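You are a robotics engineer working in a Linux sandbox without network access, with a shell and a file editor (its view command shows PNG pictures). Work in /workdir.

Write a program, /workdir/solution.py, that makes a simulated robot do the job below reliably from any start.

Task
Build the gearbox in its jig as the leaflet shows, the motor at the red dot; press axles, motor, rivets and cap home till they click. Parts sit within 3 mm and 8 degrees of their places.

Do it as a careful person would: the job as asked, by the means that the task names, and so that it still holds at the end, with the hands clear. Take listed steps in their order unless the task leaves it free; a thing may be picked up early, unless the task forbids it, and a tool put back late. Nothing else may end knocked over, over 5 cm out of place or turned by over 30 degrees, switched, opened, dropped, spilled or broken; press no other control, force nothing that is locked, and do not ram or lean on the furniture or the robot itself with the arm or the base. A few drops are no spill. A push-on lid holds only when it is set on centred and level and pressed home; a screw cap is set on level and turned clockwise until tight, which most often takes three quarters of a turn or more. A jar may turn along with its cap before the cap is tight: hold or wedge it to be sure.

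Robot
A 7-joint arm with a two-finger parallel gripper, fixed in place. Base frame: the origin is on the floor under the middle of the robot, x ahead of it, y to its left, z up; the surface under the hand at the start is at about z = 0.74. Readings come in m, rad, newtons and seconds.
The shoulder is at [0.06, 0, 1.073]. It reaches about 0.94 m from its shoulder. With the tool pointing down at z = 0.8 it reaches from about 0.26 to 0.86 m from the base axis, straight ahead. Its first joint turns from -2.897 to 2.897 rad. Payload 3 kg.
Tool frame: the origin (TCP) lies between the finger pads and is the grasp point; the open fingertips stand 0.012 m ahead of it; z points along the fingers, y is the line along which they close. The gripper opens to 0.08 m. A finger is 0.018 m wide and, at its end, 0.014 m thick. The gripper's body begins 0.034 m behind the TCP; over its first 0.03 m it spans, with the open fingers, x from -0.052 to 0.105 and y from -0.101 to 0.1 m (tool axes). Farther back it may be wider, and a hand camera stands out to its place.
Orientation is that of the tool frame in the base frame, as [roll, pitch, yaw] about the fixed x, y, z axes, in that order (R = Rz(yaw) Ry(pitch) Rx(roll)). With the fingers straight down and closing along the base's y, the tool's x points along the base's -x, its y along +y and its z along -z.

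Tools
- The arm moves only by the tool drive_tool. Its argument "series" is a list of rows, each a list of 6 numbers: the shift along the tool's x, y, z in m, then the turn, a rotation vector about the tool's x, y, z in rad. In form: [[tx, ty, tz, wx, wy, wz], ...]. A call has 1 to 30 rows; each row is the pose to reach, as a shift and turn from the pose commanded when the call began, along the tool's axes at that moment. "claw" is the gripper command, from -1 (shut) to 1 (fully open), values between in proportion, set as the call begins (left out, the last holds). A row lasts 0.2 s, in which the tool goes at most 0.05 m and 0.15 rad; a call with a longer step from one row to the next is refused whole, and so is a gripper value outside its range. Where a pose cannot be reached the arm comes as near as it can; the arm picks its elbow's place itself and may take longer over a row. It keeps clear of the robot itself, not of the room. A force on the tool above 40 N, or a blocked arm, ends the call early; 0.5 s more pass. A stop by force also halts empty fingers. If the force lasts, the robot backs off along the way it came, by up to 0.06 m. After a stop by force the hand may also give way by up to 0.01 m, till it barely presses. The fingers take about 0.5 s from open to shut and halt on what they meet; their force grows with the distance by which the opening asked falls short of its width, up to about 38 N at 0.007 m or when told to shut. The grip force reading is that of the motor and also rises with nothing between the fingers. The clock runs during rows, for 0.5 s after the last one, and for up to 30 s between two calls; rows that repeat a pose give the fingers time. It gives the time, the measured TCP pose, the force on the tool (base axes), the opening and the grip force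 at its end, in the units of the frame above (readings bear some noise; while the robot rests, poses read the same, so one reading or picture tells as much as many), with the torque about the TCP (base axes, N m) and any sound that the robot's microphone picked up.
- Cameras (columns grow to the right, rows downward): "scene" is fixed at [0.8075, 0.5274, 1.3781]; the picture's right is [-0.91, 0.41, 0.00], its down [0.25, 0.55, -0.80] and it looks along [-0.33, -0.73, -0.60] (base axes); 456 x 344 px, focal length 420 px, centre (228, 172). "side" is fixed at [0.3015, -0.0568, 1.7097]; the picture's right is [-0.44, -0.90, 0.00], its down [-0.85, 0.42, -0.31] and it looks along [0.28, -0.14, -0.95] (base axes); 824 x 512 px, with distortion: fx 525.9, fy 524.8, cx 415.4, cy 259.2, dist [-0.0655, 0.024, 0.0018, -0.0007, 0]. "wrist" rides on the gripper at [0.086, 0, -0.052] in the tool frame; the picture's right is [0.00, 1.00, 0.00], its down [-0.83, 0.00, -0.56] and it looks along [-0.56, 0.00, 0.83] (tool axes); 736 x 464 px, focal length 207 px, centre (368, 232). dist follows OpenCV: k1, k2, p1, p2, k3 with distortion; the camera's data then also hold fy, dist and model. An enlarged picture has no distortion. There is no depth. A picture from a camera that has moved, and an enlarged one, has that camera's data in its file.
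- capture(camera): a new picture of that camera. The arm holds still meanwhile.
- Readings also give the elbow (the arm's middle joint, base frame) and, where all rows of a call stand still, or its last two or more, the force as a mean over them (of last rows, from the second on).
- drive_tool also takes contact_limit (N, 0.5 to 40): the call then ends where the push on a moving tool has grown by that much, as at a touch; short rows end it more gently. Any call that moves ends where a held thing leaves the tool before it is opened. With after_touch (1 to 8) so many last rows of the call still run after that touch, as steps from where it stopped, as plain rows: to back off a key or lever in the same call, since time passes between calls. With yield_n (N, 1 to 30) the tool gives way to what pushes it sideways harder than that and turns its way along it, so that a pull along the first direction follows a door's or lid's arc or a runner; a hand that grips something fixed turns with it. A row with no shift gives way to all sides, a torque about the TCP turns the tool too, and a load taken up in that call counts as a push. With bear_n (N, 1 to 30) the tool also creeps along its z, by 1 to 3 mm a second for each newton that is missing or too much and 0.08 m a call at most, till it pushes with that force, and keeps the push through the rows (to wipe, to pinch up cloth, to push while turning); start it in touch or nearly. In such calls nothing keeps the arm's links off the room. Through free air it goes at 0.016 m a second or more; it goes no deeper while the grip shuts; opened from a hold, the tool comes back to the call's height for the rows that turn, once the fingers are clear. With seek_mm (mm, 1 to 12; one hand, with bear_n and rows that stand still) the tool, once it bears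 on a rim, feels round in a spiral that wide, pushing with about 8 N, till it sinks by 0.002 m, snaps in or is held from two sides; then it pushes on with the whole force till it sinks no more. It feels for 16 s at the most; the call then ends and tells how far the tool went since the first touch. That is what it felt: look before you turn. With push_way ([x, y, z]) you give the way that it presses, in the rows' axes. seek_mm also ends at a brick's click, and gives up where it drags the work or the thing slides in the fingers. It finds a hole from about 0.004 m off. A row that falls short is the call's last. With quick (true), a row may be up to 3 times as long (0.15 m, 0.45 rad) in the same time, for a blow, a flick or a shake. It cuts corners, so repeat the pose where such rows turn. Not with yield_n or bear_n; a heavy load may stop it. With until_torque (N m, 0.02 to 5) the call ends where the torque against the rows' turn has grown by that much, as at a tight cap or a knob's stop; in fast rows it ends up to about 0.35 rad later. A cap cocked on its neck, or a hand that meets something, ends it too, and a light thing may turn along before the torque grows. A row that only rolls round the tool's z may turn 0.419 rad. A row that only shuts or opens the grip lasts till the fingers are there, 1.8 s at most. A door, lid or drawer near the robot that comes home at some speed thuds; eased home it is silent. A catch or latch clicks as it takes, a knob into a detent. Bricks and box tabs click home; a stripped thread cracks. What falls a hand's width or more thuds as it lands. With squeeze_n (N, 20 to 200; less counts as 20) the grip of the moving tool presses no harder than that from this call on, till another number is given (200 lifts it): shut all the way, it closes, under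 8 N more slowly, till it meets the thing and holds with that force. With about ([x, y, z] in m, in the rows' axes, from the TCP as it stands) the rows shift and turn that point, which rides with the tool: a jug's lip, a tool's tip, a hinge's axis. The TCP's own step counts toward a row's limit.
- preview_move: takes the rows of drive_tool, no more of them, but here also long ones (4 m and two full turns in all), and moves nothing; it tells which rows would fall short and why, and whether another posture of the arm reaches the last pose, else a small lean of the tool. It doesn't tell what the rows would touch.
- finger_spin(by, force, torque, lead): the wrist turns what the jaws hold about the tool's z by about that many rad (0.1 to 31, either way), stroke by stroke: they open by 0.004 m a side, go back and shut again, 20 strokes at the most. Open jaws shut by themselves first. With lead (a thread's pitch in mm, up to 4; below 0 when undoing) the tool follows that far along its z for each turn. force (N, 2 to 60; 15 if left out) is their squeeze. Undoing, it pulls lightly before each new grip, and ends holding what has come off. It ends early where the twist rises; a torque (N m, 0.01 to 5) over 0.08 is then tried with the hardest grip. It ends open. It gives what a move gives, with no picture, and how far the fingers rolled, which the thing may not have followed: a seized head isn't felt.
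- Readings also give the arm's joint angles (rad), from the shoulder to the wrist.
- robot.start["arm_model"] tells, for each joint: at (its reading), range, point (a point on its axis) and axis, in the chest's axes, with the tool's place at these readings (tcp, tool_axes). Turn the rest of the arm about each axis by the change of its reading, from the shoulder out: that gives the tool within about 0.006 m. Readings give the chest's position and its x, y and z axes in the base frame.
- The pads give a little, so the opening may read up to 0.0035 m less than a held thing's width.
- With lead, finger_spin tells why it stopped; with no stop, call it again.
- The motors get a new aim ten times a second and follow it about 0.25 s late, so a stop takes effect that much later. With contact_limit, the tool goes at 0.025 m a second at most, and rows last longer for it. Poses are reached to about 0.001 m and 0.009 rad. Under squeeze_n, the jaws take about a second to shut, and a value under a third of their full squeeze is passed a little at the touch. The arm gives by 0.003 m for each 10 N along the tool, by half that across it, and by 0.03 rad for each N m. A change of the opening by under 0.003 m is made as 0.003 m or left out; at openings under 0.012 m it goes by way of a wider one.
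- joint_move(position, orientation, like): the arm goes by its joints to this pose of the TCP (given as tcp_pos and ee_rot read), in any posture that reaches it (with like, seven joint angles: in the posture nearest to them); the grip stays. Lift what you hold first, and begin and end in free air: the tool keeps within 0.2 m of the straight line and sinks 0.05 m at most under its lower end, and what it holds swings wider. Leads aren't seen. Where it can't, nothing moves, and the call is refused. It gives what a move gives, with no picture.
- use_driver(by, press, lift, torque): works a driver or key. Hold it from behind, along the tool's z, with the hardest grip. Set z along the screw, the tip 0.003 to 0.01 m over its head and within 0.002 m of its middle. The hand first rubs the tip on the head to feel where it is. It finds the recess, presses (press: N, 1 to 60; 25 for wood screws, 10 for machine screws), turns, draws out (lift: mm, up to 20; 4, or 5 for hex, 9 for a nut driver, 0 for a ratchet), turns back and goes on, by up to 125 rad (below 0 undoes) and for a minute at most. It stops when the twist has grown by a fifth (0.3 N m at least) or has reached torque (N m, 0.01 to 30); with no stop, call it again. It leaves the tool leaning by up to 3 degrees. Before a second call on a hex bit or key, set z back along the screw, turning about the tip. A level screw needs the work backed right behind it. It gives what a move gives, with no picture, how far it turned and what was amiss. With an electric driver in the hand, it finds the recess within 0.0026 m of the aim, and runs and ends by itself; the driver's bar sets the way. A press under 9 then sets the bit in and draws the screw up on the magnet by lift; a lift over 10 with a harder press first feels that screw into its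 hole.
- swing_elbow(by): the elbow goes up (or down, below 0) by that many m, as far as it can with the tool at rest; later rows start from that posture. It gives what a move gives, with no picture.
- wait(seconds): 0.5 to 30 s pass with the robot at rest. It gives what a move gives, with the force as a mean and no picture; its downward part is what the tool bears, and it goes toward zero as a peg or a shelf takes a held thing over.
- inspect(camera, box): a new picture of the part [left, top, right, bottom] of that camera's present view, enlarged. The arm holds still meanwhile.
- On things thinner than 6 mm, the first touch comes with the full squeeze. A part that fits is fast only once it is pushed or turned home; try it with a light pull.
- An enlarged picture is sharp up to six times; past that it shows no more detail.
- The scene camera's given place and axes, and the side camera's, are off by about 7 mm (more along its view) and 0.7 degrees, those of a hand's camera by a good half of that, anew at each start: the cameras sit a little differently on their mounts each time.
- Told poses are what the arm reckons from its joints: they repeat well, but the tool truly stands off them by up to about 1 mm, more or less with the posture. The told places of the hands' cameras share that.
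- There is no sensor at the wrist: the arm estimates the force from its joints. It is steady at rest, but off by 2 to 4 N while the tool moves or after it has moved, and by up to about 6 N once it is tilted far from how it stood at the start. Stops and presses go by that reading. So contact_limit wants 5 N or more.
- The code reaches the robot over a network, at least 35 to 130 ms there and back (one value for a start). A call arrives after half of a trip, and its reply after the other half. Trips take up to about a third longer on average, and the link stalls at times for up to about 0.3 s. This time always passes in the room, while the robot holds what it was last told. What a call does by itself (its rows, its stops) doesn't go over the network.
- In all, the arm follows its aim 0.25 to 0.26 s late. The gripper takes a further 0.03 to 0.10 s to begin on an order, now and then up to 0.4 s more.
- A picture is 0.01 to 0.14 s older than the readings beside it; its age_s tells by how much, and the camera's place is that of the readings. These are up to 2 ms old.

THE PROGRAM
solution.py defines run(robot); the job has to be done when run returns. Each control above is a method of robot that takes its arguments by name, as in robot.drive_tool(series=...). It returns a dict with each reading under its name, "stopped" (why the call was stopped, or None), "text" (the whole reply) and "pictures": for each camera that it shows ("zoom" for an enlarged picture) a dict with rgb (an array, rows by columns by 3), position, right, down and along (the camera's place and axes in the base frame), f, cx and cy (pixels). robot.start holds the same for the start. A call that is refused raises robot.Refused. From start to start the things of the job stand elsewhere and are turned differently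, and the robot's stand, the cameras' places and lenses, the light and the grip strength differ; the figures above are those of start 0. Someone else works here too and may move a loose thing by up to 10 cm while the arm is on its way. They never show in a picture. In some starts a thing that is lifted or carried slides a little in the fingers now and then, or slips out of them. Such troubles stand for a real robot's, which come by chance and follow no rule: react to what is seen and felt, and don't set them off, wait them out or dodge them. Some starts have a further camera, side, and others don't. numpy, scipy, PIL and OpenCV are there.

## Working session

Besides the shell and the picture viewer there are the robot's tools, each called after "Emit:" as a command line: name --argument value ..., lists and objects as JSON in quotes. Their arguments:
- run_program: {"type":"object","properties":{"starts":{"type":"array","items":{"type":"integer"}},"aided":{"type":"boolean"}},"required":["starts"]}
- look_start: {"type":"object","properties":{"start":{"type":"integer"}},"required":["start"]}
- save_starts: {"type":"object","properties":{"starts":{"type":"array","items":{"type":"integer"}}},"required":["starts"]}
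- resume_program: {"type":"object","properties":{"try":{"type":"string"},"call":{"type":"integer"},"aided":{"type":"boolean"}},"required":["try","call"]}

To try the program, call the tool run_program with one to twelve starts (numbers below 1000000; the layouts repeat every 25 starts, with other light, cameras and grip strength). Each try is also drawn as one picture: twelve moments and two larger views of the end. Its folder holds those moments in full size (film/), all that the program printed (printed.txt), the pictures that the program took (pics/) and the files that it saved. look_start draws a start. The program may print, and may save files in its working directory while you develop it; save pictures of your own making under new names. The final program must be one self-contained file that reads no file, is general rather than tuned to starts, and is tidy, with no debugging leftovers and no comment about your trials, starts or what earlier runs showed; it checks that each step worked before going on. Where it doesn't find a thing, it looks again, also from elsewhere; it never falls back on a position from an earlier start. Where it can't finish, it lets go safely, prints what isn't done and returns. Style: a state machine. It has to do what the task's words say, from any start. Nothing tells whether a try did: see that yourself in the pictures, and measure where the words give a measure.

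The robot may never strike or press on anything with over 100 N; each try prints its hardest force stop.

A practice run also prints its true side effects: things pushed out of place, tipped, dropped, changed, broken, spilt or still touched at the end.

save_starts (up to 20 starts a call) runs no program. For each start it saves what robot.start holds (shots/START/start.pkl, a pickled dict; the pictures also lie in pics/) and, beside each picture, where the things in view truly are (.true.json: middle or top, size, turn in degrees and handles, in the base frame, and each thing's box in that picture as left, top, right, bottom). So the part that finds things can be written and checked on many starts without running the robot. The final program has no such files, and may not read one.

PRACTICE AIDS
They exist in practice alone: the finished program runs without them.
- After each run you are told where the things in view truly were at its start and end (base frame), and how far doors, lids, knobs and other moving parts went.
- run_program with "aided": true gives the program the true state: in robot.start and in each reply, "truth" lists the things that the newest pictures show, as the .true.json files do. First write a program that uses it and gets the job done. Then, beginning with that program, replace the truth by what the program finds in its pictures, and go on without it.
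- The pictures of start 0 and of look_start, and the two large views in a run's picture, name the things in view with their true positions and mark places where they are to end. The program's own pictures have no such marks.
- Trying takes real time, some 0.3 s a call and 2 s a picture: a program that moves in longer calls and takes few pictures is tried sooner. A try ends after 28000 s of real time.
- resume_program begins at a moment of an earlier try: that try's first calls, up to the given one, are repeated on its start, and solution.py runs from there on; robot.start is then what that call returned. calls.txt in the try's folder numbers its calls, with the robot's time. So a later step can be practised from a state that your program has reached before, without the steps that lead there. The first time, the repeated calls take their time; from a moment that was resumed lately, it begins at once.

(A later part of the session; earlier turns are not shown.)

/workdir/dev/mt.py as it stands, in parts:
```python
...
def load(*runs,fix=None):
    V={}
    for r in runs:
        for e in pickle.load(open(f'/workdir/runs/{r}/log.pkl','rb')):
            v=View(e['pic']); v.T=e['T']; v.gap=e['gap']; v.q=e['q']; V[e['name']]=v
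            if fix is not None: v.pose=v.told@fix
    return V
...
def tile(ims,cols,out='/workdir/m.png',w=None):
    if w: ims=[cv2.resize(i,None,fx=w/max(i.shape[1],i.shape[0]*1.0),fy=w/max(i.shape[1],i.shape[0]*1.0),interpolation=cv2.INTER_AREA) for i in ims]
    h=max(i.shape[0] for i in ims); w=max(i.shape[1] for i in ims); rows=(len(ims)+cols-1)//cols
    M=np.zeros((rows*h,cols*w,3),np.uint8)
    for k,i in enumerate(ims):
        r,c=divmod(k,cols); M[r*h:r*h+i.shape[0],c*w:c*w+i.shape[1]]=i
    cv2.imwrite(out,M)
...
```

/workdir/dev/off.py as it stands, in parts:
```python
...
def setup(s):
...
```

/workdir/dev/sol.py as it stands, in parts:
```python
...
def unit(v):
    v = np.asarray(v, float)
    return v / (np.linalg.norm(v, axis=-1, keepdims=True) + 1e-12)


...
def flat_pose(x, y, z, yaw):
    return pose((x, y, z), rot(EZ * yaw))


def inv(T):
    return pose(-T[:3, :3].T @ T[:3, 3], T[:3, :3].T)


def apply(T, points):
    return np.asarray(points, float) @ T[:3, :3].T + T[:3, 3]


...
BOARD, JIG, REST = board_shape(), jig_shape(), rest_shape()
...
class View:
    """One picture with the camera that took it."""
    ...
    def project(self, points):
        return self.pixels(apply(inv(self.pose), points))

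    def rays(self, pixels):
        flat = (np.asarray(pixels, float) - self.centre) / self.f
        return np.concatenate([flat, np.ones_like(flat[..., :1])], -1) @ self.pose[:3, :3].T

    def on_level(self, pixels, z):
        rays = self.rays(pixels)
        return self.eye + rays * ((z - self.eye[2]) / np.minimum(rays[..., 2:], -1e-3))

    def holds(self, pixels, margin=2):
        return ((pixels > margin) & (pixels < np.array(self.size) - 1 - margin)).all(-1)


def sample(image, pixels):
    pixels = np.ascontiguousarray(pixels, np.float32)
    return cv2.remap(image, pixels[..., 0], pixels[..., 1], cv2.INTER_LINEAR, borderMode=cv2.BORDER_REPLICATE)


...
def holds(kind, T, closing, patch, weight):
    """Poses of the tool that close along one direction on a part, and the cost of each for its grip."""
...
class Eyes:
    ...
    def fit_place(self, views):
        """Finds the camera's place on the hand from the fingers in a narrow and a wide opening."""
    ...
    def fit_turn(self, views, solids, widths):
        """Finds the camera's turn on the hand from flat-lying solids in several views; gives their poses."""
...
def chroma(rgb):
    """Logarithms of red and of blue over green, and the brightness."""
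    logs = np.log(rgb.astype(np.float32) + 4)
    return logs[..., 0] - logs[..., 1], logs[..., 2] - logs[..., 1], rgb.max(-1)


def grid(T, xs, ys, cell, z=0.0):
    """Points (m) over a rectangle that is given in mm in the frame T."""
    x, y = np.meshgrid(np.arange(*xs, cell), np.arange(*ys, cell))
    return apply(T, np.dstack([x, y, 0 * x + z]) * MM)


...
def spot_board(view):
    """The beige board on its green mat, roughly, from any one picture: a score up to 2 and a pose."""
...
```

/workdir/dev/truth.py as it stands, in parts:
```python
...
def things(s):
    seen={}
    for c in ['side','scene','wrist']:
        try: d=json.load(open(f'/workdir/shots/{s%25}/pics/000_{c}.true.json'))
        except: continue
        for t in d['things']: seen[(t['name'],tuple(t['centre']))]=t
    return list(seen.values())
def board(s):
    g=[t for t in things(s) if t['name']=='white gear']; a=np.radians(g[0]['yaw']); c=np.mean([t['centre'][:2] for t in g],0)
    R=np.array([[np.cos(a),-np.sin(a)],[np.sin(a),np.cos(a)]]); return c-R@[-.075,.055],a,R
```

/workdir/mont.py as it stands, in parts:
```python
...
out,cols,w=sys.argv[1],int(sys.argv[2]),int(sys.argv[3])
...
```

```bash
cd /workdir && cat build.py dev/e2.py dev/off.py dev/truth.py dev/t10.py dev/mt.py mont.py; ls runs | tail -20; ls shots/0 shots/0/pics
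```

```text
import glob,sys
src=''.join(open(f).read() for f in sorted(glob.glob('/workdir/src/*.py')))
open('/workdir/dev/sol.py','w').write(src)
if len(sys.argv)>1:
    extra=open(sys.argv[1]).read() if sys.argv[1]!='final' else ''
    open('/workdir/solution.py','w').write(src+extra)


def run(robot):
    import pickle
    arm = Arm(robot); eyes = Eyes(robot, arm)
    score, board = max((spot_board(View(robot.start['pictures'][c])) for c in ('scene', 'wrist')), key=lambda s: s[0])
    log = []
    def keep(name, v):
        pic = dict(rgb=v.rgb, f=v.f, cx=v.centre[0] + .5, cy=v.centre[1] + .5, position=v.told[:3, 3], right=v.told[:3, 0], down=v.told[:3, 1], along=v.told[:3, 2])
        log.append(dict(name=name, pic=pic, T=v.tool, gap=v.gap, q=arm.reading['joint angles']))
    R = tool_axes(heading(board) + 90 * DEG)
    def clamp(p):
        d = p - arm.joints.shoulder; r = math.hypot(*d[:2])
        return p - max(0, r - 0.76) * direction(arm.joints.bearing(p))
    st = [(-280, -400), (-280, -250), (-280, -100), (-100, -100), (80, -100), (80, -250), (-100, -250), (80, -400), (-100, -400)]
    for i, (x, y) in enumerate(st):
        s = arm.move(pose(clamp(at(board, x, y + 87, 200)), R), rest=2)
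        if s: print(i, s)
        v = eyes.adopt(View(robot.inspect(camera='wrist', box=[152, 17, 584, 17 + 432 * 464 / 736])['pictures']['zoom']))
        keep(f's{i}', v)
    for gap in (0.07, 0.016):
        arm.move(pose(at(board, -150, -330, 80), R), gap=gap, rest=3)
        pts = np.vstack([apply(T, FINGER.blocks[0]) for T in finger_poses(arm.pose, arm.gap)])
        keep(f'f{int(gap*1000)}', eyes.look(pts, 0.008))
    if int(robot.start['tcp_pos'][0] * 1e4) % 3 == 0:
        c = at(board, -120, -60, 0)
        for k, (yaw, tilt) in enumerate(((0, 30), (80, 25), (80, -25), (170, 0), (-80, 25), (-80, -20))):
            Rk = tool_axes(heading(board) + (90 + yaw) * DEG) @ rot(EY * tilt * DEG)
            s = arm.move(pose(c + EZ * 0.1 + (Rk[:, 0] * (1, 1, 0)) * (-0.04 if tilt <= 0 else 0.04), Rk), rest=2)
            if s: print('c', k, s)
            keep(f'c{k}', eyes.look(c, 0.1))
    pickle.dump(log, open('log.pkl', 'wb'))
    pickle.dump(robot.start, open('start.pkl', 'wb'))
    print(arm.reading['joint angles'])
"offline stand-ins"
from mt import *
import truth,time,glob
class FakeRobot:
    def __init__(s,start): s.start=start
def setup(s):
    d=sorted(glob.glob(f'/workdir/runs/*_start{s}/start.pkl'))[-1][:-10]
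    robot=FakeRobot(pickle.load(open(d+'/start.pkl','rb'))); arm=Arm(robot); eyes=Eyes(robot,arm); V={}
    for e in pickle.load(open(d+'/log.pkl','rb')):
        arm.reading={**arm.reading,'finger_gap':e['gap']}; V[e['name']]=eyes.adopt(View(e['pic']))
        if e['name'][0]=='f': V[e['name']].hand=[]
    arm.reading=robot.start
    return robot,arm,eyes,V
import json,numpy as np
def things(s):
    seen={}
    for c in ['side','scene','wrist']:
        try: d=json.load(open(f'/workdir/shots/{s%25}/pics/000_{c}.true.json'))
        except: continue
        for t in d['things']: seen[(t['name'],tuple(t['centre']))]=t
    return list(seen.values())
def board(s):
    g=[t for t in things(s) if t['name']=='white gear']; a=np.radians(g[0]['yaw']); c=np.mean([t['centre'][:2] for t in g],0)
    R=np.array([[np.cos(a),-np.sin(a)],[np.sin(a),np.cos(a)]]); return c-R@[-.075,.055],a,R
from off import *
S={}
for s in(100,101,102,110):
    robot,arm,eyes,V=setup(s); t=time.time(); sv=[V[f's{i}'] for i in range(9)]; fv=[V['f16'],V['f70']]
    m=eyes.fit_place(fv)
    sc,B=spot_board(View(robot.start['pictures']['scene']))
    (B,),m2=eyes.fit_turn(sv,[(BOARD,B)],(12,8,5,3,2,1,.6,.4))
    m3=eyes.fit_place(fv); (B,),m4=eyes.fit_turn(sv,[(BOARD,B)],(1,.6,.4,.3))
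    c,a,_=truth.board(s)
    print(s,np.round([m,m2,m3,m4],2),eyes.fix[:3,3]*1000,rotvec(eyes.fix)/DEG,(B[:3,3]-np.r_[c,.74])*1000,round(time.time()-t,1))
    P=grid(B,(-140,140),(-40,30),4,6); col=np.median(np.vstack([sample(v.rgb,v.project(P))[v.holds(v.project(P))] for v in sv]),0); g=np.array([160,144,113])/col; print(col)
    for th in truth.things(s):
        for v in sv:
            px=v.project(np.array(th['centre'])+grid(np.eye(4),(-3,3.1),(-3,3.1),1)); ok=v.holds(px)
            if ok.all(): S.setdefault(th['name'],[]).append(sample(v.rgb,px).reshape(-1,3)*g)
    for n,P in(('mat',grid(B,(-330,230),(-340,-130),9,0)),('board',P),('jig',grid(B,(-330,-230),(-100,-60),3,8))):
        for v in sv: px=v.project(P); S.setdefault(n,[]).append(sample(v.rgb,px)[v.holds(px)]*g)
for n,l in S.items():
    r,b,v=chroma(np.vstack(l)); print('%22s'%n,*(np.percentile(a,(10,30,50,70,90)).round(2) for a in(r,b,v)))
import sys; sys.path.insert(0,'/workdir/dev')
from sol import *
import pickle
np.set_printoptions(precision=3,suppress=True,linewidth=170)
def load(*runs,fix=None):
    V={}
    for r in runs:
        for e in pickle.load(open(f'/workdir/runs/{r}/log.pkl','rb')):
            v=View(e['pic']); v.T=e['T']; v.gap=e['gap']; v.q=e['q']; V[e['name']]=v
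            if fix is not None: v.pose=v.told@fix
    return V
def ortho(v,T,z,xs,ys,res,gain=1,grid=10):
    X,Y=np.meshgrid(np.arange(xs[0],xs[1],res),np.arange(ys[1],ys[0],-res))
    P=apply(T,np.dstack([X,Y,0*X+z])*MM)
    im=sample(v.rgb,v.project(P))[:,:,::-1]
    im=np.clip(im*float(gain),0,255).astype(np.uint8).copy()
    for x in range(int(np.ceil(xs[0]/grid))*grid,int(xs[1])+1,grid):
        for y in range(int(np.ceil(ys[0]/grid))*grid,int(ys[1])+1,grid):
            c=(int(round((x-xs[0])/res)),int(round((ys[1]-y)/res)))
            cv2.drawMarker(im,c,(0,255,255) if x and y else (255,0,255),0,5,1)
    return im
def overlay(v,items,gain=1,up=1,crop=False):
    im=np.clip(v.rgb[:,:,::-1]*float(gain),0,255).astype(np.uint8).copy()
    im=cv2.resize(im,None,fx=up,fy=up,interpolation=cv2.INTER_CUBIC); allp=[]
    for k,(s,T) in enumerate(items):
        p,px,n=seen_edges(v,s,T,[o for j,o in enumerate(items) if j!=k])
        for u in (px+0.5)*up-0.5: cv2.circle(im,(int(round(u[0]*16)),int(round(u[1]*16))),10,(255,0,255),-1,cv2.LINE_AA,4); allp.append(u)
    if crop and allp:
        a=np.maximum(np.min(allp,0)-30,0).astype(int); b=(np.max(allp,0)+30).astype(int); im=im[a[1]:b[1],a[0]:b[0]]
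    return im
def tile(ims,cols,out='/workdir/m.png',w=None):
    if w: ims=[cv2.resize(i,None,fx=w/max(i.shape[1],i.shape[0]*1.0),fy=w/max(i.shape[1],i.shape[0]*1.0),interpolation=cv2.INTER_AREA) for i in ims]
    h=max(i.shape[0] for i in ims); w=max(i.shape[1] for i in ims); rows=(len(ims)+cols-1)//cols
    M=np.zeros((rows*h,cols*w,3),np.uint8)
    for k,i in enumerate(ims):
        r,c=divmod(k,cols); M[r*h:r*h+i.shape[0],c*w:c*w+i.shape[1]]=i
    cv2.imwrite(out,M)
def fit_dims(make,dims,free,views,T,widths,fixfree=False,fix=np.eye(4),Tspread=(3,3,3,.01,.01,3),jit=0.3):
    """dims are refitted by rebuilding the shape; each view has a small shift of its own"""
    dims=dict(dims); sp=np.r_[np.array(Tspread[:3])*MM,np.array(Tspread[3:])*DEG]
    nv=len(views); n=12+3*nv+len(free); x=np.zeros(n)
    spread=np.r_[sp,np.full(3,5e-3 if fixfree else 1e-7),np.full(3,1e-2 if fixfree else 1e-7),np.full(3*nv,jit*MM),np.full(len(free),2.0)]
    def cam(x,k): return moved(views[k].told@fix@nudged(np.eye(4),x[6:12]),x[12+3*k:15+3*k])
    def D(x): return {**dims,**{f:dims[f]+x[12+3*nv+i] for i,f in enumerate(free)}}
    for w in widths:
        S=make(D(x)); Ss=[make(D(x+1e-6*np.eye(n)[12+3*nv+i])) for i in range(len(free))]
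        G=[]
        for k,v in enumerate(views):
            To=nudged(T,x[:6]); C=cam(x,k); pts,px,nr=seen_edges(v,S,To,(),C)
            if len(pts)<4: continue
            eye=apply(inv(To),C[:3,3]); allp=S.edges(eye)[0]
            idx=[int(np.argmin(((allp-p)**2).sum(1))) for p in pts]
            J=np.zeros((len(pts),n))
            for i in list(range(12))+list(range(12+3*k,15+3*k)):
                y=x+1e-6*np.eye(n)[i]; J[:,i]=((v.pixels(apply(inv(cam(y,k))@nudged(T,y[:6]),pts))-px)*nr).sum(1)/1e-6
            for i,s in enumerate(Ss):
                a=s.edges(eye)[0]
                if len(a)==len(allp): J[:,12+3*nv+i]=((v.pixels(apply(inv(C)@To,a[idx]))-px)*nr).sum(1)/1e-6
            sc=v.f*MM/np.median(apply(inv(C)@To,pts)[:,2]); sg=max(w*sc,1.)
            G.append((J,*edge_peaks(v,px,nr,2.5*sg),np.full(len(pts),sg)))
        J,pk,st,sg=(np.concatenate(g) for g in zip(*G)); step=np.zeros(n)
        for _ in range(5):
            lk=st*np.exp(-.5*((pk-(J@step)[:,None])/sg[:,None])**2); W=lk/(lk.sum(1,keepdims=True)+.25)
            A=J.T@(J*(W.sum(1)/sg**2)[:,None])+np.diag(spread**-2.); step=np.linalg.solve(A,J.T@((W*pk).sum(1)/sg**2)-x/spread**2)
        x=x+step
    sd=np.sqrt(np.diag(np.linalg.inv(A)))
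    print('met',round(lk.max(1).mean(),2),' '.join(f'{f}={D(x)[f]:.2f}({sd[12+3*nv+i]:.2f})' for i,f in enumerate(free)))
    To=nudged(T,x[:6]); print('pose',To[:3,3]*1000,rotvec(To)/DEG,'jitter max',np.abs(x[12:12+3*nv]*1000).max().round(2))
    if fixfree: print('fix',x[6:9]*1000,x[9:12]/DEG,'sd',sd[6:9]*1000,sd[9:12]/DEG)
    for k,v in enumerate(views): v.pose=cam(x,k)
    return D(x),To,fix@nudged(np.eye(4),x[6:12])
import sys,cv2,numpy as np
# usage: mont.py out cols width files...
out,cols,w=sys.argv[1],int(sys.argv[2]),int(sys.argv[3])
ims=[cv2.imread(f) for f in sys.argv[4:]]
ims=[cv2.resize(i,(w,int(round(i.shape[0]*w/i.shape[1]))),interpolation=cv2.INTER_AREA) for i in ims]
h=max(i.shape[0] for i in ims)
rows=(len(ims)+cols-1)//cols
M=np.zeros((rows*h,cols*w,3),np.uint8)
import os
for k,i in enumerate(ims):
    r,c=divmod(k,cols); M[r*h:r*h+i.shape[0],c*w:(c+1)*w]=i
    cv2.putText(M,os.path.basename(sys.argv[4+k])[:-4][:30],(c*w+3,r*h+12),0,0.4,(255,0,255),1)
cv2.imwrite(out,M)
003_start0
004_start0
005_start0
006_start0
007_start0
008_start0
009_start17
010_start17
011_start17
012_start0
013_start0
014_start100
014_start101
014_start102
014_start110
shots/0:
pics
start.pkl

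shots/0/pics:
000_scene.json
000_scene.png
000_scene.true.json
000_side.json
000_side.png
000_side.true.json
000_wrist.json
000_wrist.png
000_wrist.true.json
```

View /workdir/start0/pics/000_side.png

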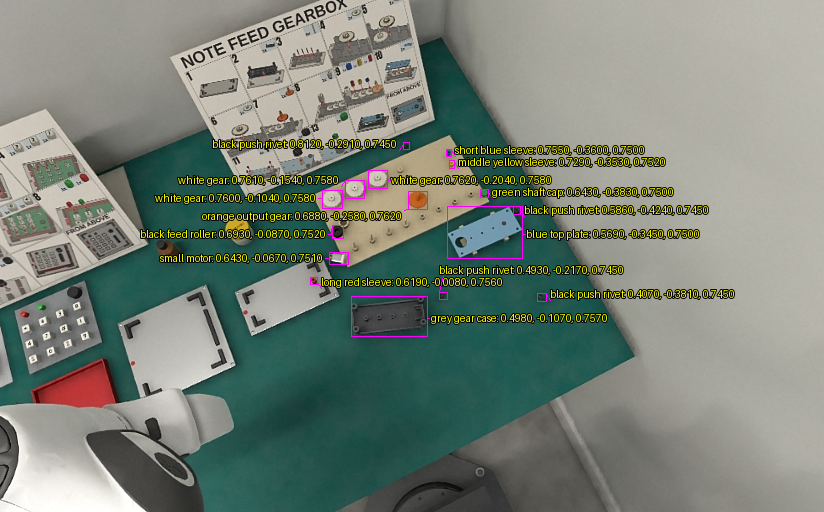

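```bash
cd /workdir/dev && cat > t11.py <<'EOF'
from off import *
robot,arm,eyes,V=setup(100)
tile([V[f's{i}'].rgb[:,:,::-1] for i in range(9)],3,w=640)
print(V['s0'].size,V['s0'].f)
EOF
python t11.py; python - <<'EOF'
import json
d=json.load(open('/workdir/shots/0/pics/000_side.true.json'))
for t in d['things']: print({k:v for k,v in t.items() if k!='box'})
EOF
```

```text
(736, 464) 352.8
{'name': 'grey gear case', 'centre': [0.498, -0.107, 0.757], 'size': [0.136, 0.054, 0.034], 'yaw': 71.0, 'tilt': 0, 'foot_top_z': [0.74, 0.774]}
{'name': 'white gear', 'centre': [0.76, -0.104, 0.758], 'size': [0.035, 0.035, 0.008], 'yaw': -89.0, 'tilt': 0, 'foot_top_z': [0.754, 0.761]}
{'name': 'white gear', 'centre': [0.761, -0.154, 0.758], 'size': [0.035, 0.035, 0.008], 'yaw': -89.0, 'tilt': 0, 'foot_top_z': [0.754, 0.761]}
{'name': 'white gear', 'centre': [0.762, -0.204, 0.758], 'size': [0.035, 0.035, 0.008], 'yaw': -89.0, 'tilt': 0, 'foot_top_z': [0.754, 0.761]}
{'name': 'orange output gear', 'centre': [0.688, -0.258, 0.762], 'size': [0.035, 0.035, 0.033], 'yaw': -163.0, 'tilt': 0, 'foot_top_z': [0.746, 0.779]}
{'name': 'long red sleeve', 'centre': [0.619, -0.008, 0.756], 'size': [0.009, 0.009, 0.016], 'yaw': -57.0, 'tilt': 0, 'foot_top_z': [0.748, 0.764]}
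{'name': 'middle yellow sleeve', 'centre': [0.729, -0.353, 0.752], 'size': [0.009, 0.009, 0.012], 'yaw': -143.0, 'tilt': 0, 'foot_top_z': [0.746, 0.758]}
{'name': 'short blue sleeve', 'centre': [0.755, -0.36, 0.75], 'size': [0.009, 0.009, 0.008], 'yaw': -95.0, 'tilt': 0, 'foot_top_z': [0.746, 0.754]}
{'name': 'blue top plate', 'centre': [0.569, -0.345, 0.75], 'size': [0.136, 0.054, 0.003], 'yaw': -91.0, 'tilt': 0, 'foot_top_z': [0.749, 0.752]}
{'name': 'black feed roller', 'centre': [0.693, -0.087, 0.752], 'size': [0.021, 0.021, 0.012], 'yaw': -121.0, 'tilt': 0, 'foot_top_z': [0.746, 0.758]}
{'name': 'small motor', 'centre': [0.643, -0.067, 0.751], 'size': [0.015, 0.02, 0.032], 'yaw': 91.0, 'tilt': 73, 'foot_top_z': [0.737, 0.765]}
{'name': 'black push rivet', 'centre': [0.493, -0.217, 0.745], 'size': [0.01, 0.01, 0.016], 'yaw': -80.0, 'tilt': 90, 'foot_top_z': [0.74, 0.75]}
{'name': 'black push rivet', 'centre': [0.812, -0.291, 0.745], 'size': [0.01, 0.01, 0.016], 'yaw': -42.0, 'tilt': 90, 'foot_top_z': [0.74, 0.75]}
{'name': 'black push rivet', 'centre': [0.586, -0.424, 0.745], 'size': [0.01, 0.01, 0.016], 'yaw': -89.0, 'tilt': 90, 'foot_top_z': [0.739, 0.751]}
{'name': 'black push rivet', 'centre': [0.407, -0.381, 0.745], 'size': [0.01, 0.01, 0.016], 'yaw': -155.0, 'tilt': 90, 'foot_top_z': [0.74, 0.75]}
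{'name': 'green shaft cap', 'centre': [0.643, -0.383, 0.75], 'size': [0.014, 0.014, 0.009], 'yaw': -6.0, 'tilt': 0, 'foot_top_z': [0.746, 0.755]}
```

View /workdir/m.png

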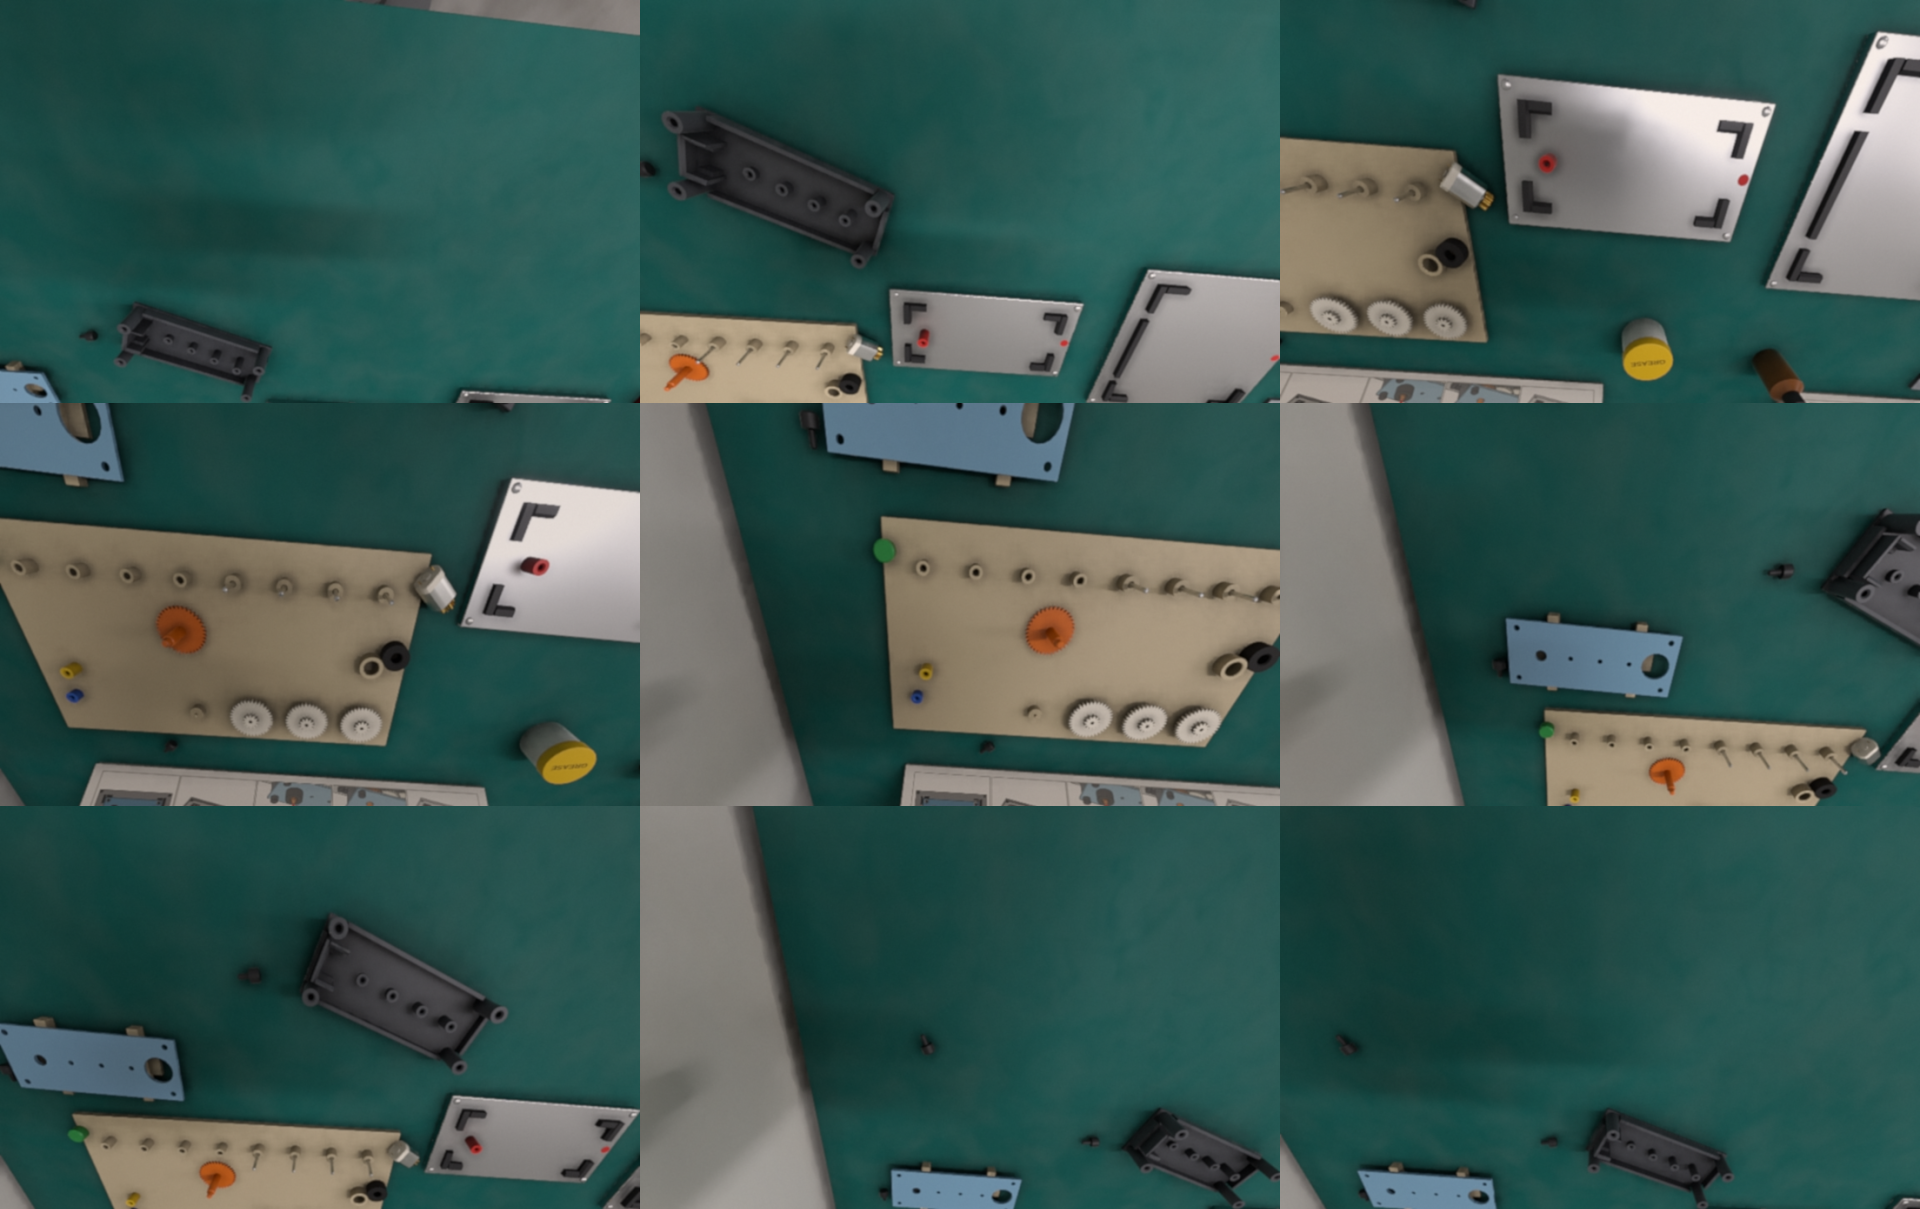

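```bash
cd /workdir/dev && cat > t12.py <<'EOF'
from off import *
for s in range(25):
    c,a,R=truth.board(s); out=[]
    for t in truth.things(s):
        p=(np.array(t['centre'][:2])-c)@R*1000
        n=t['name'].split()[-1][:4]+t['name'][0]
        if 'rivet' in t['name'] and t['tilt']==90: continue
        if t['tilt'] or 'case' in t['name'] or 'plate' in t['name']: out.append(f"{n}({p[0]:.0f},{p[1]:.0f},{t['centre'][2]*1000-740:.0f})t{t['tilt']}")
    print(s,len(truth.things(s)),' '.join(out))
st=pickle.load(open('/workdir/shots/0/start.pkl','rb'))
print([k for k in st], st['pictures']['side'].keys())
EOF
python t12.py; cd /workdir; python mont.py m.png 1 900 shots/0/pics/000_scene.png
```

```text
0 16 caseg(-127,-207,17)t0 platb(113,-140,10)t0 motos(-164,-61,11)t73
1 16 caseg(-79,-265,17)t0 platb(144,-137,10)t0 motos(-211,39,8)t90 riveb(-147,-93,6)t51 restp(144,-137,4)t0
2 16 caseg(-93,-236,17)t0 platb(83,-186,10)t0 motos(-180,-31,8)t90
3 16 caseg(-203,-258,17)t0 platb(95,-151,10)t0 motos(-215,-86,17)t90
4 15 caseg(-218,-304,17)t0 platb(124,-204,10)t0 rollb(68,88,11)t33 motos(-104,-108,8)t90 riveb(6,91,6)t103
5 16 caseg(-59,-212,17)t0 platb(136,-199,10)t0 motos(-107,-10,14)t90 restp(136,-199,4)t0
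6 16 caseg(-186,-285,17)t0 platb(94,-137,10)t0 motos(-200,-24,8)t90
7 16 caseg(-130,-251,17)t0 platb(102,-224,10)t0 motos(-209,32,8)t90
8 16 caseg(-2,-331,17)t0 platb(92,-155,10)t0 rollb(-32,-93,10)t21 motos(-195,-99,16)t90
9 16 caseg(-130,-256,17)t0 platb(66,-268,10)t0 motos(-162,6,12)t106
10 16 caseg(212,63,17)t0 platb(108,-179,10)t0 motos(-201,-33,8)t90 riveb(-60,-91,6)t103
11 16 caseg(-193,-267,17)t0 platb(101,-228,10)t0 motos(-207,-5,8)t90 riveb(70,99,8)t180
12 16 caseg(-31,-271,17)t0 sleem(67,98,5)t90 platb(114,-146,10)t0 motos(-144,8,14)t91 riveb(139,97,8)t180
13 16 caseg(-105,-228,17)t0 platb(96,-150,10)t0 motos(-138,-95,11)t73
14 16 caseg(-208,-303,17)t0 platb(95,-150,10)t0 capg(-165,-55,7)t90
15 16 caseg(-84,-221,17)t0 platb(85,-180,10)t0 motos(-163,-30,11)t76 riveb(123,-183,14)t92
16 16 caseg(-74,-234,17)t0 platb(129,-161,10)t0 motos(-157,-95,9)t97
17 16 caseg(-143,-274,17)t0 platb(58,-149,10)t0 motos(-112,-110,8)t90 capg(174,-22,4)t180 restp(58,-149,4)t0
18 16 caseg(-124,-201,17)t0 platb(133,-179,10)t0 motos(-233,-98,16)t90
19 16 caseg(-188,-330,17)t0 platb(64,-278,10)t0 motos(-100,-21,14)t90 riveb(163,-90,5)t77
20 16 caseg(46,-303,17)t0 platb(69,-173,10)t0 motos(-183,-44,8)t90
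21 16 caseg(-100,-328,17)t0 platb(112,-206,10)t0 motos(-89,10,14)t90
22 16 caseg(-186,-292,17)t0 platb(109,-185,10)t0 motos(-221,-43,8)t90
23 16 caseg(-127,-206,17)t0 sleel(-223,-45,5)t90 platb(42,-190,10)t0 motos(-104,-27,14)t90 riveb(29,71,14)t180
24 16 caseg(-135,-229,17)t0 platb(78,-136,10)t0 rollb(160,81,10)t25 motos(-221,6,8)t90
['stopped', 'text', 'time', 'tcp_pos', 'ee_rot', 'force', 'ft_torque', 'finger_gap', 'finger_force', 'joint angles', 'elbow', 'chest position', 'chest axes', 'pictures', 'arm_model'] dict_keys(['position', 'right', 'down', 'along', 'f', 'cx', 'cy', 'fy', 'dist', 'model', 'age_s', 'rgb'])
```

View /workdir/m.png

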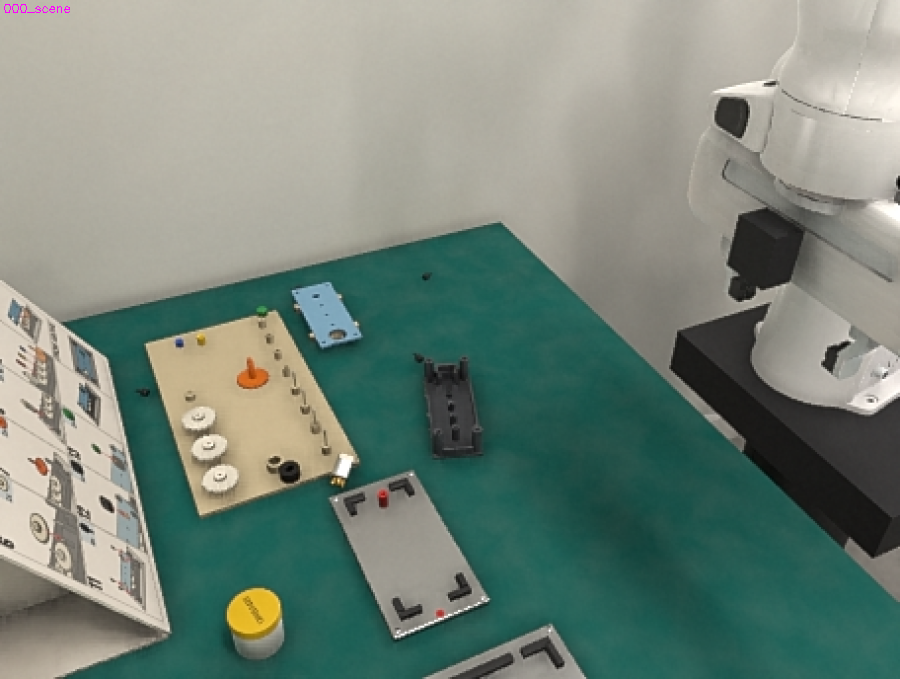

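```bash
cd /workdir/dev && cat > t12.py <<'EOF'
from off import *
st=pickle.load(open('/workdir/shots/0/start.pkl','rb'))
sc=View(st['pictures']['scene']); sd=View(st['pictures']['side']); p=st['pictures']['side']
K=np.array([[p['f'],0,p['cx']],[0,p['fy'],p['cy']],[0,0,1]])
def und(u): return cv2.undistortPoints(np.array([u],float),K,np.array(p['dist'])).reshape(-1,2)*sd.f+sd.centre
c,a,R=truth.board(0); B=flat_pose(*c,.74,a)
n1=np.cross(*sc.rays([(85.1,320.7),(0,275)])); n2=np.cross(*sd.rays(und([(170,56),(222,205)])))
d=unit(np.cross(n1,n2))@B[:3,:3]; print(d, np.degrees(np.arctan2(d[1],d[2])))
n1=np.cross(*sc.rays([(54.5,182),(0,142)])); n2=np.cross(*sd.rays(und([(415,0),(435,119)])))
d=unit(np.cross(n1,n2))@B[:3,:3]; print(d, np.degrees(np.arctan2(d[1],d[2])))
print(apply(inv(B),sc.on_level([(85.1,320.7),(54.5,182)],.74))*1000)
foot=sc.on_level([(85.1,320.7)],.74)[0]
for L in (.2,.25,.3): print(L,sd.project(foot+B[:3,:3]@(d*np.sign(d[2]))*L))
EOF
python t12.py
```

```text
[-0.178 -0.551 -0.815] -145.92062161075287
[-0.073 -0.525 -0.848] -148.22888631047542
[[-271.966  154.33     0.   ]
 [ 148.052  151.772    0.   ]]
0.2 [206.929 102.425]
0.25 [194.375  75.179]
0.3 [180.883  45.897]
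```

```bash
cd /workdir/dev && cat > t12.py <<'EOF'
from off import *
robot,arm,eyes,V=setup(100); sv=[V[f's{i}'] for i in range(9)]; fv=[V['f16'],V['f70']]
m=eyes.fit_place(fv)
sc,B=spot_board(View(robot.start['pictures']['scene']))
(B,),m2=eyes.fit_turn(sv,[(BOARD,B)],(12,8,5,3,2,1,.6,.4))
P=grid(B,(-520,360),(-520,260),1,0); P[...,2]=.74
acc=0;n=0
for v in sv:
    px=v.project(P); ok=v.holds(px); acc=acc+sample(v.rgb,px)*ok[...,None].astype(float); n=n+ok
im=(acc/np.maximum(n,1)[...,None]).astype(np.uint8)[::-1,:,::-1].copy()
for x in range(-500,360,100):
    for y in range(-500,260,100): cv2.drawMarker(im,(x+520,259-y),(255,0,255) if x or y else (0,0,255),0,7,1)
cv2.imwrite('/workdir/m.png',im)
EOF
python t12.py
```

```text
(no output)
```

View /workdir/m.png

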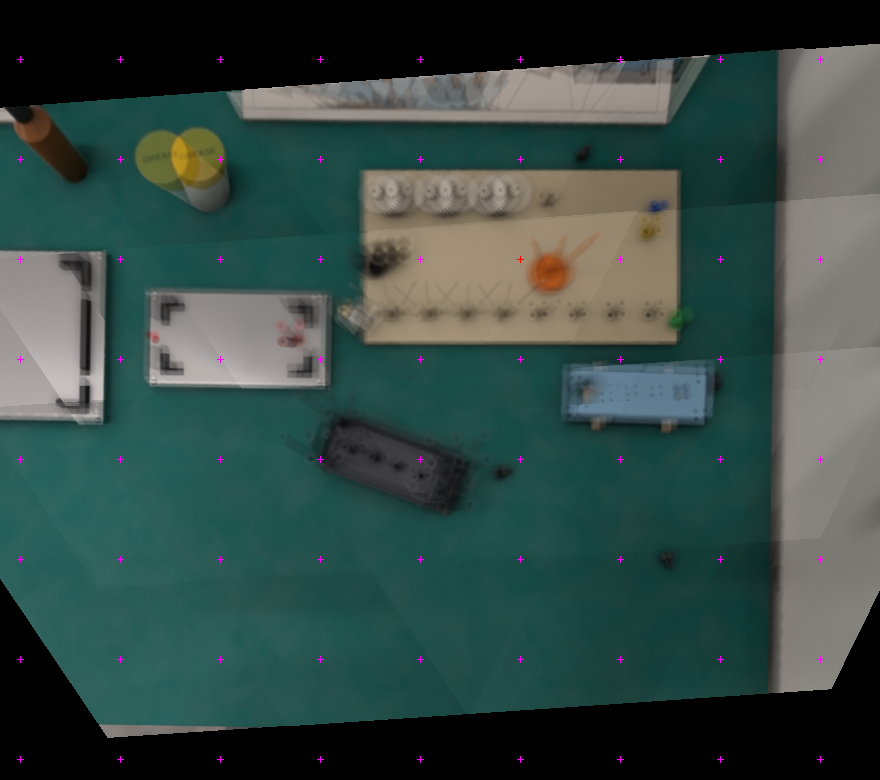

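```bash
cd /workdir
cd dev && cat > t13.py <<'EOF'
from off import *
COLOURS = {
    "mat": (-0.83, -0.10, 65, 0.22, 0.13, 0.55),
    "beige": (0.11, -0.26, 130, 0.07, 0.08, 0.42),
    "pale": (0.02, -0.08, 160, 0.07, 0.07, 0.40),
    "dark": (0.0, -0.03, 38, 0.15, 0.11, 0.42),
    "sky": (-0.27, 0.11, 144, 0.08, 0.07, 0.35),
    "orange": (0.73, -1.15, 170, 0.17, 0.35, 0.5),
    "red": (1.15, -0.10, 150, 0.35, 0.17, 0.5),
    "yellow": (0.18, -1.35, 165, 0.09, 0.35, 0.45),
    "brass": (0.25, -0.75, 140, 0.08, 0.2, 0.5),
    "blue": (-0.55, 0.59, 130, 0.2, 0.18, 0.5),
    "green": (-0.88, -0.68, 95, 0.25, 0.16, 0.45)}
PAL=np.array([(20,70,60),(190,170,120),(255,255,255),(0,0,0),(120,180,230),(255,128,0),(255,0,0),(255,255,0),(255,0,255),(0,0,255),(0,220,0)],np.uint8)
def classify(rgb):
    red,blue,bright=chroma(rgb); lb=np.log(bright+1)
    c=[((red-r)/sr)**2+((blue-b)/sb)**2+((lb-math.log(v))/sv)**2+2*math.log(sr*sb*sv) for r,b,v,sr,sb,sv in COLOURS.values()]
    return np.argmin(c,0)
ims=[]
for s in (100,101,102,110):
    robot,arm,eyes,V=setup(s); sv=[V[f's{i}'] for i in range(9)]; fv=[V['f16'],V['f70']]
    eyes.fit_place(fv); c,a,_=truth.board(s); B=flat_pose(*c,.74,a)
    (B,),m2=eyes.fit_turn(sv,[(BOARD,B)],(5,3,2,1,.6,.4))
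    P=grid(B,(-140,140),(-40,30),4,6); col=np.median(np.vstack([sample(v.rgb,v.project(P))[v.holds(v.project(P))] for v in sv]),0); g=np.float32([160,144,113])/col
    for k in ('s3','s2'):
        t=time.time(); rgb=cv2.GaussianBlur(V[k].rgb.astype(np.float32),(0,0),.8)*g.astype(np.float32); L=classify(rgb); print(time.time()-t)
        if k=='s3': ims.append(V[k].rgb[:,:,::-1])
        ims.append(PAL[L][:,:,::-1])
tile(ims,3,w=640)
EOF
python t13.py
```

```text
0.0569453239440918
0.03274106979370117
0.024028539657592773
0.025406837463378906
0.025464773178100586
0.025157928466796875
0.022892475128173828
0.023158788681030273
```

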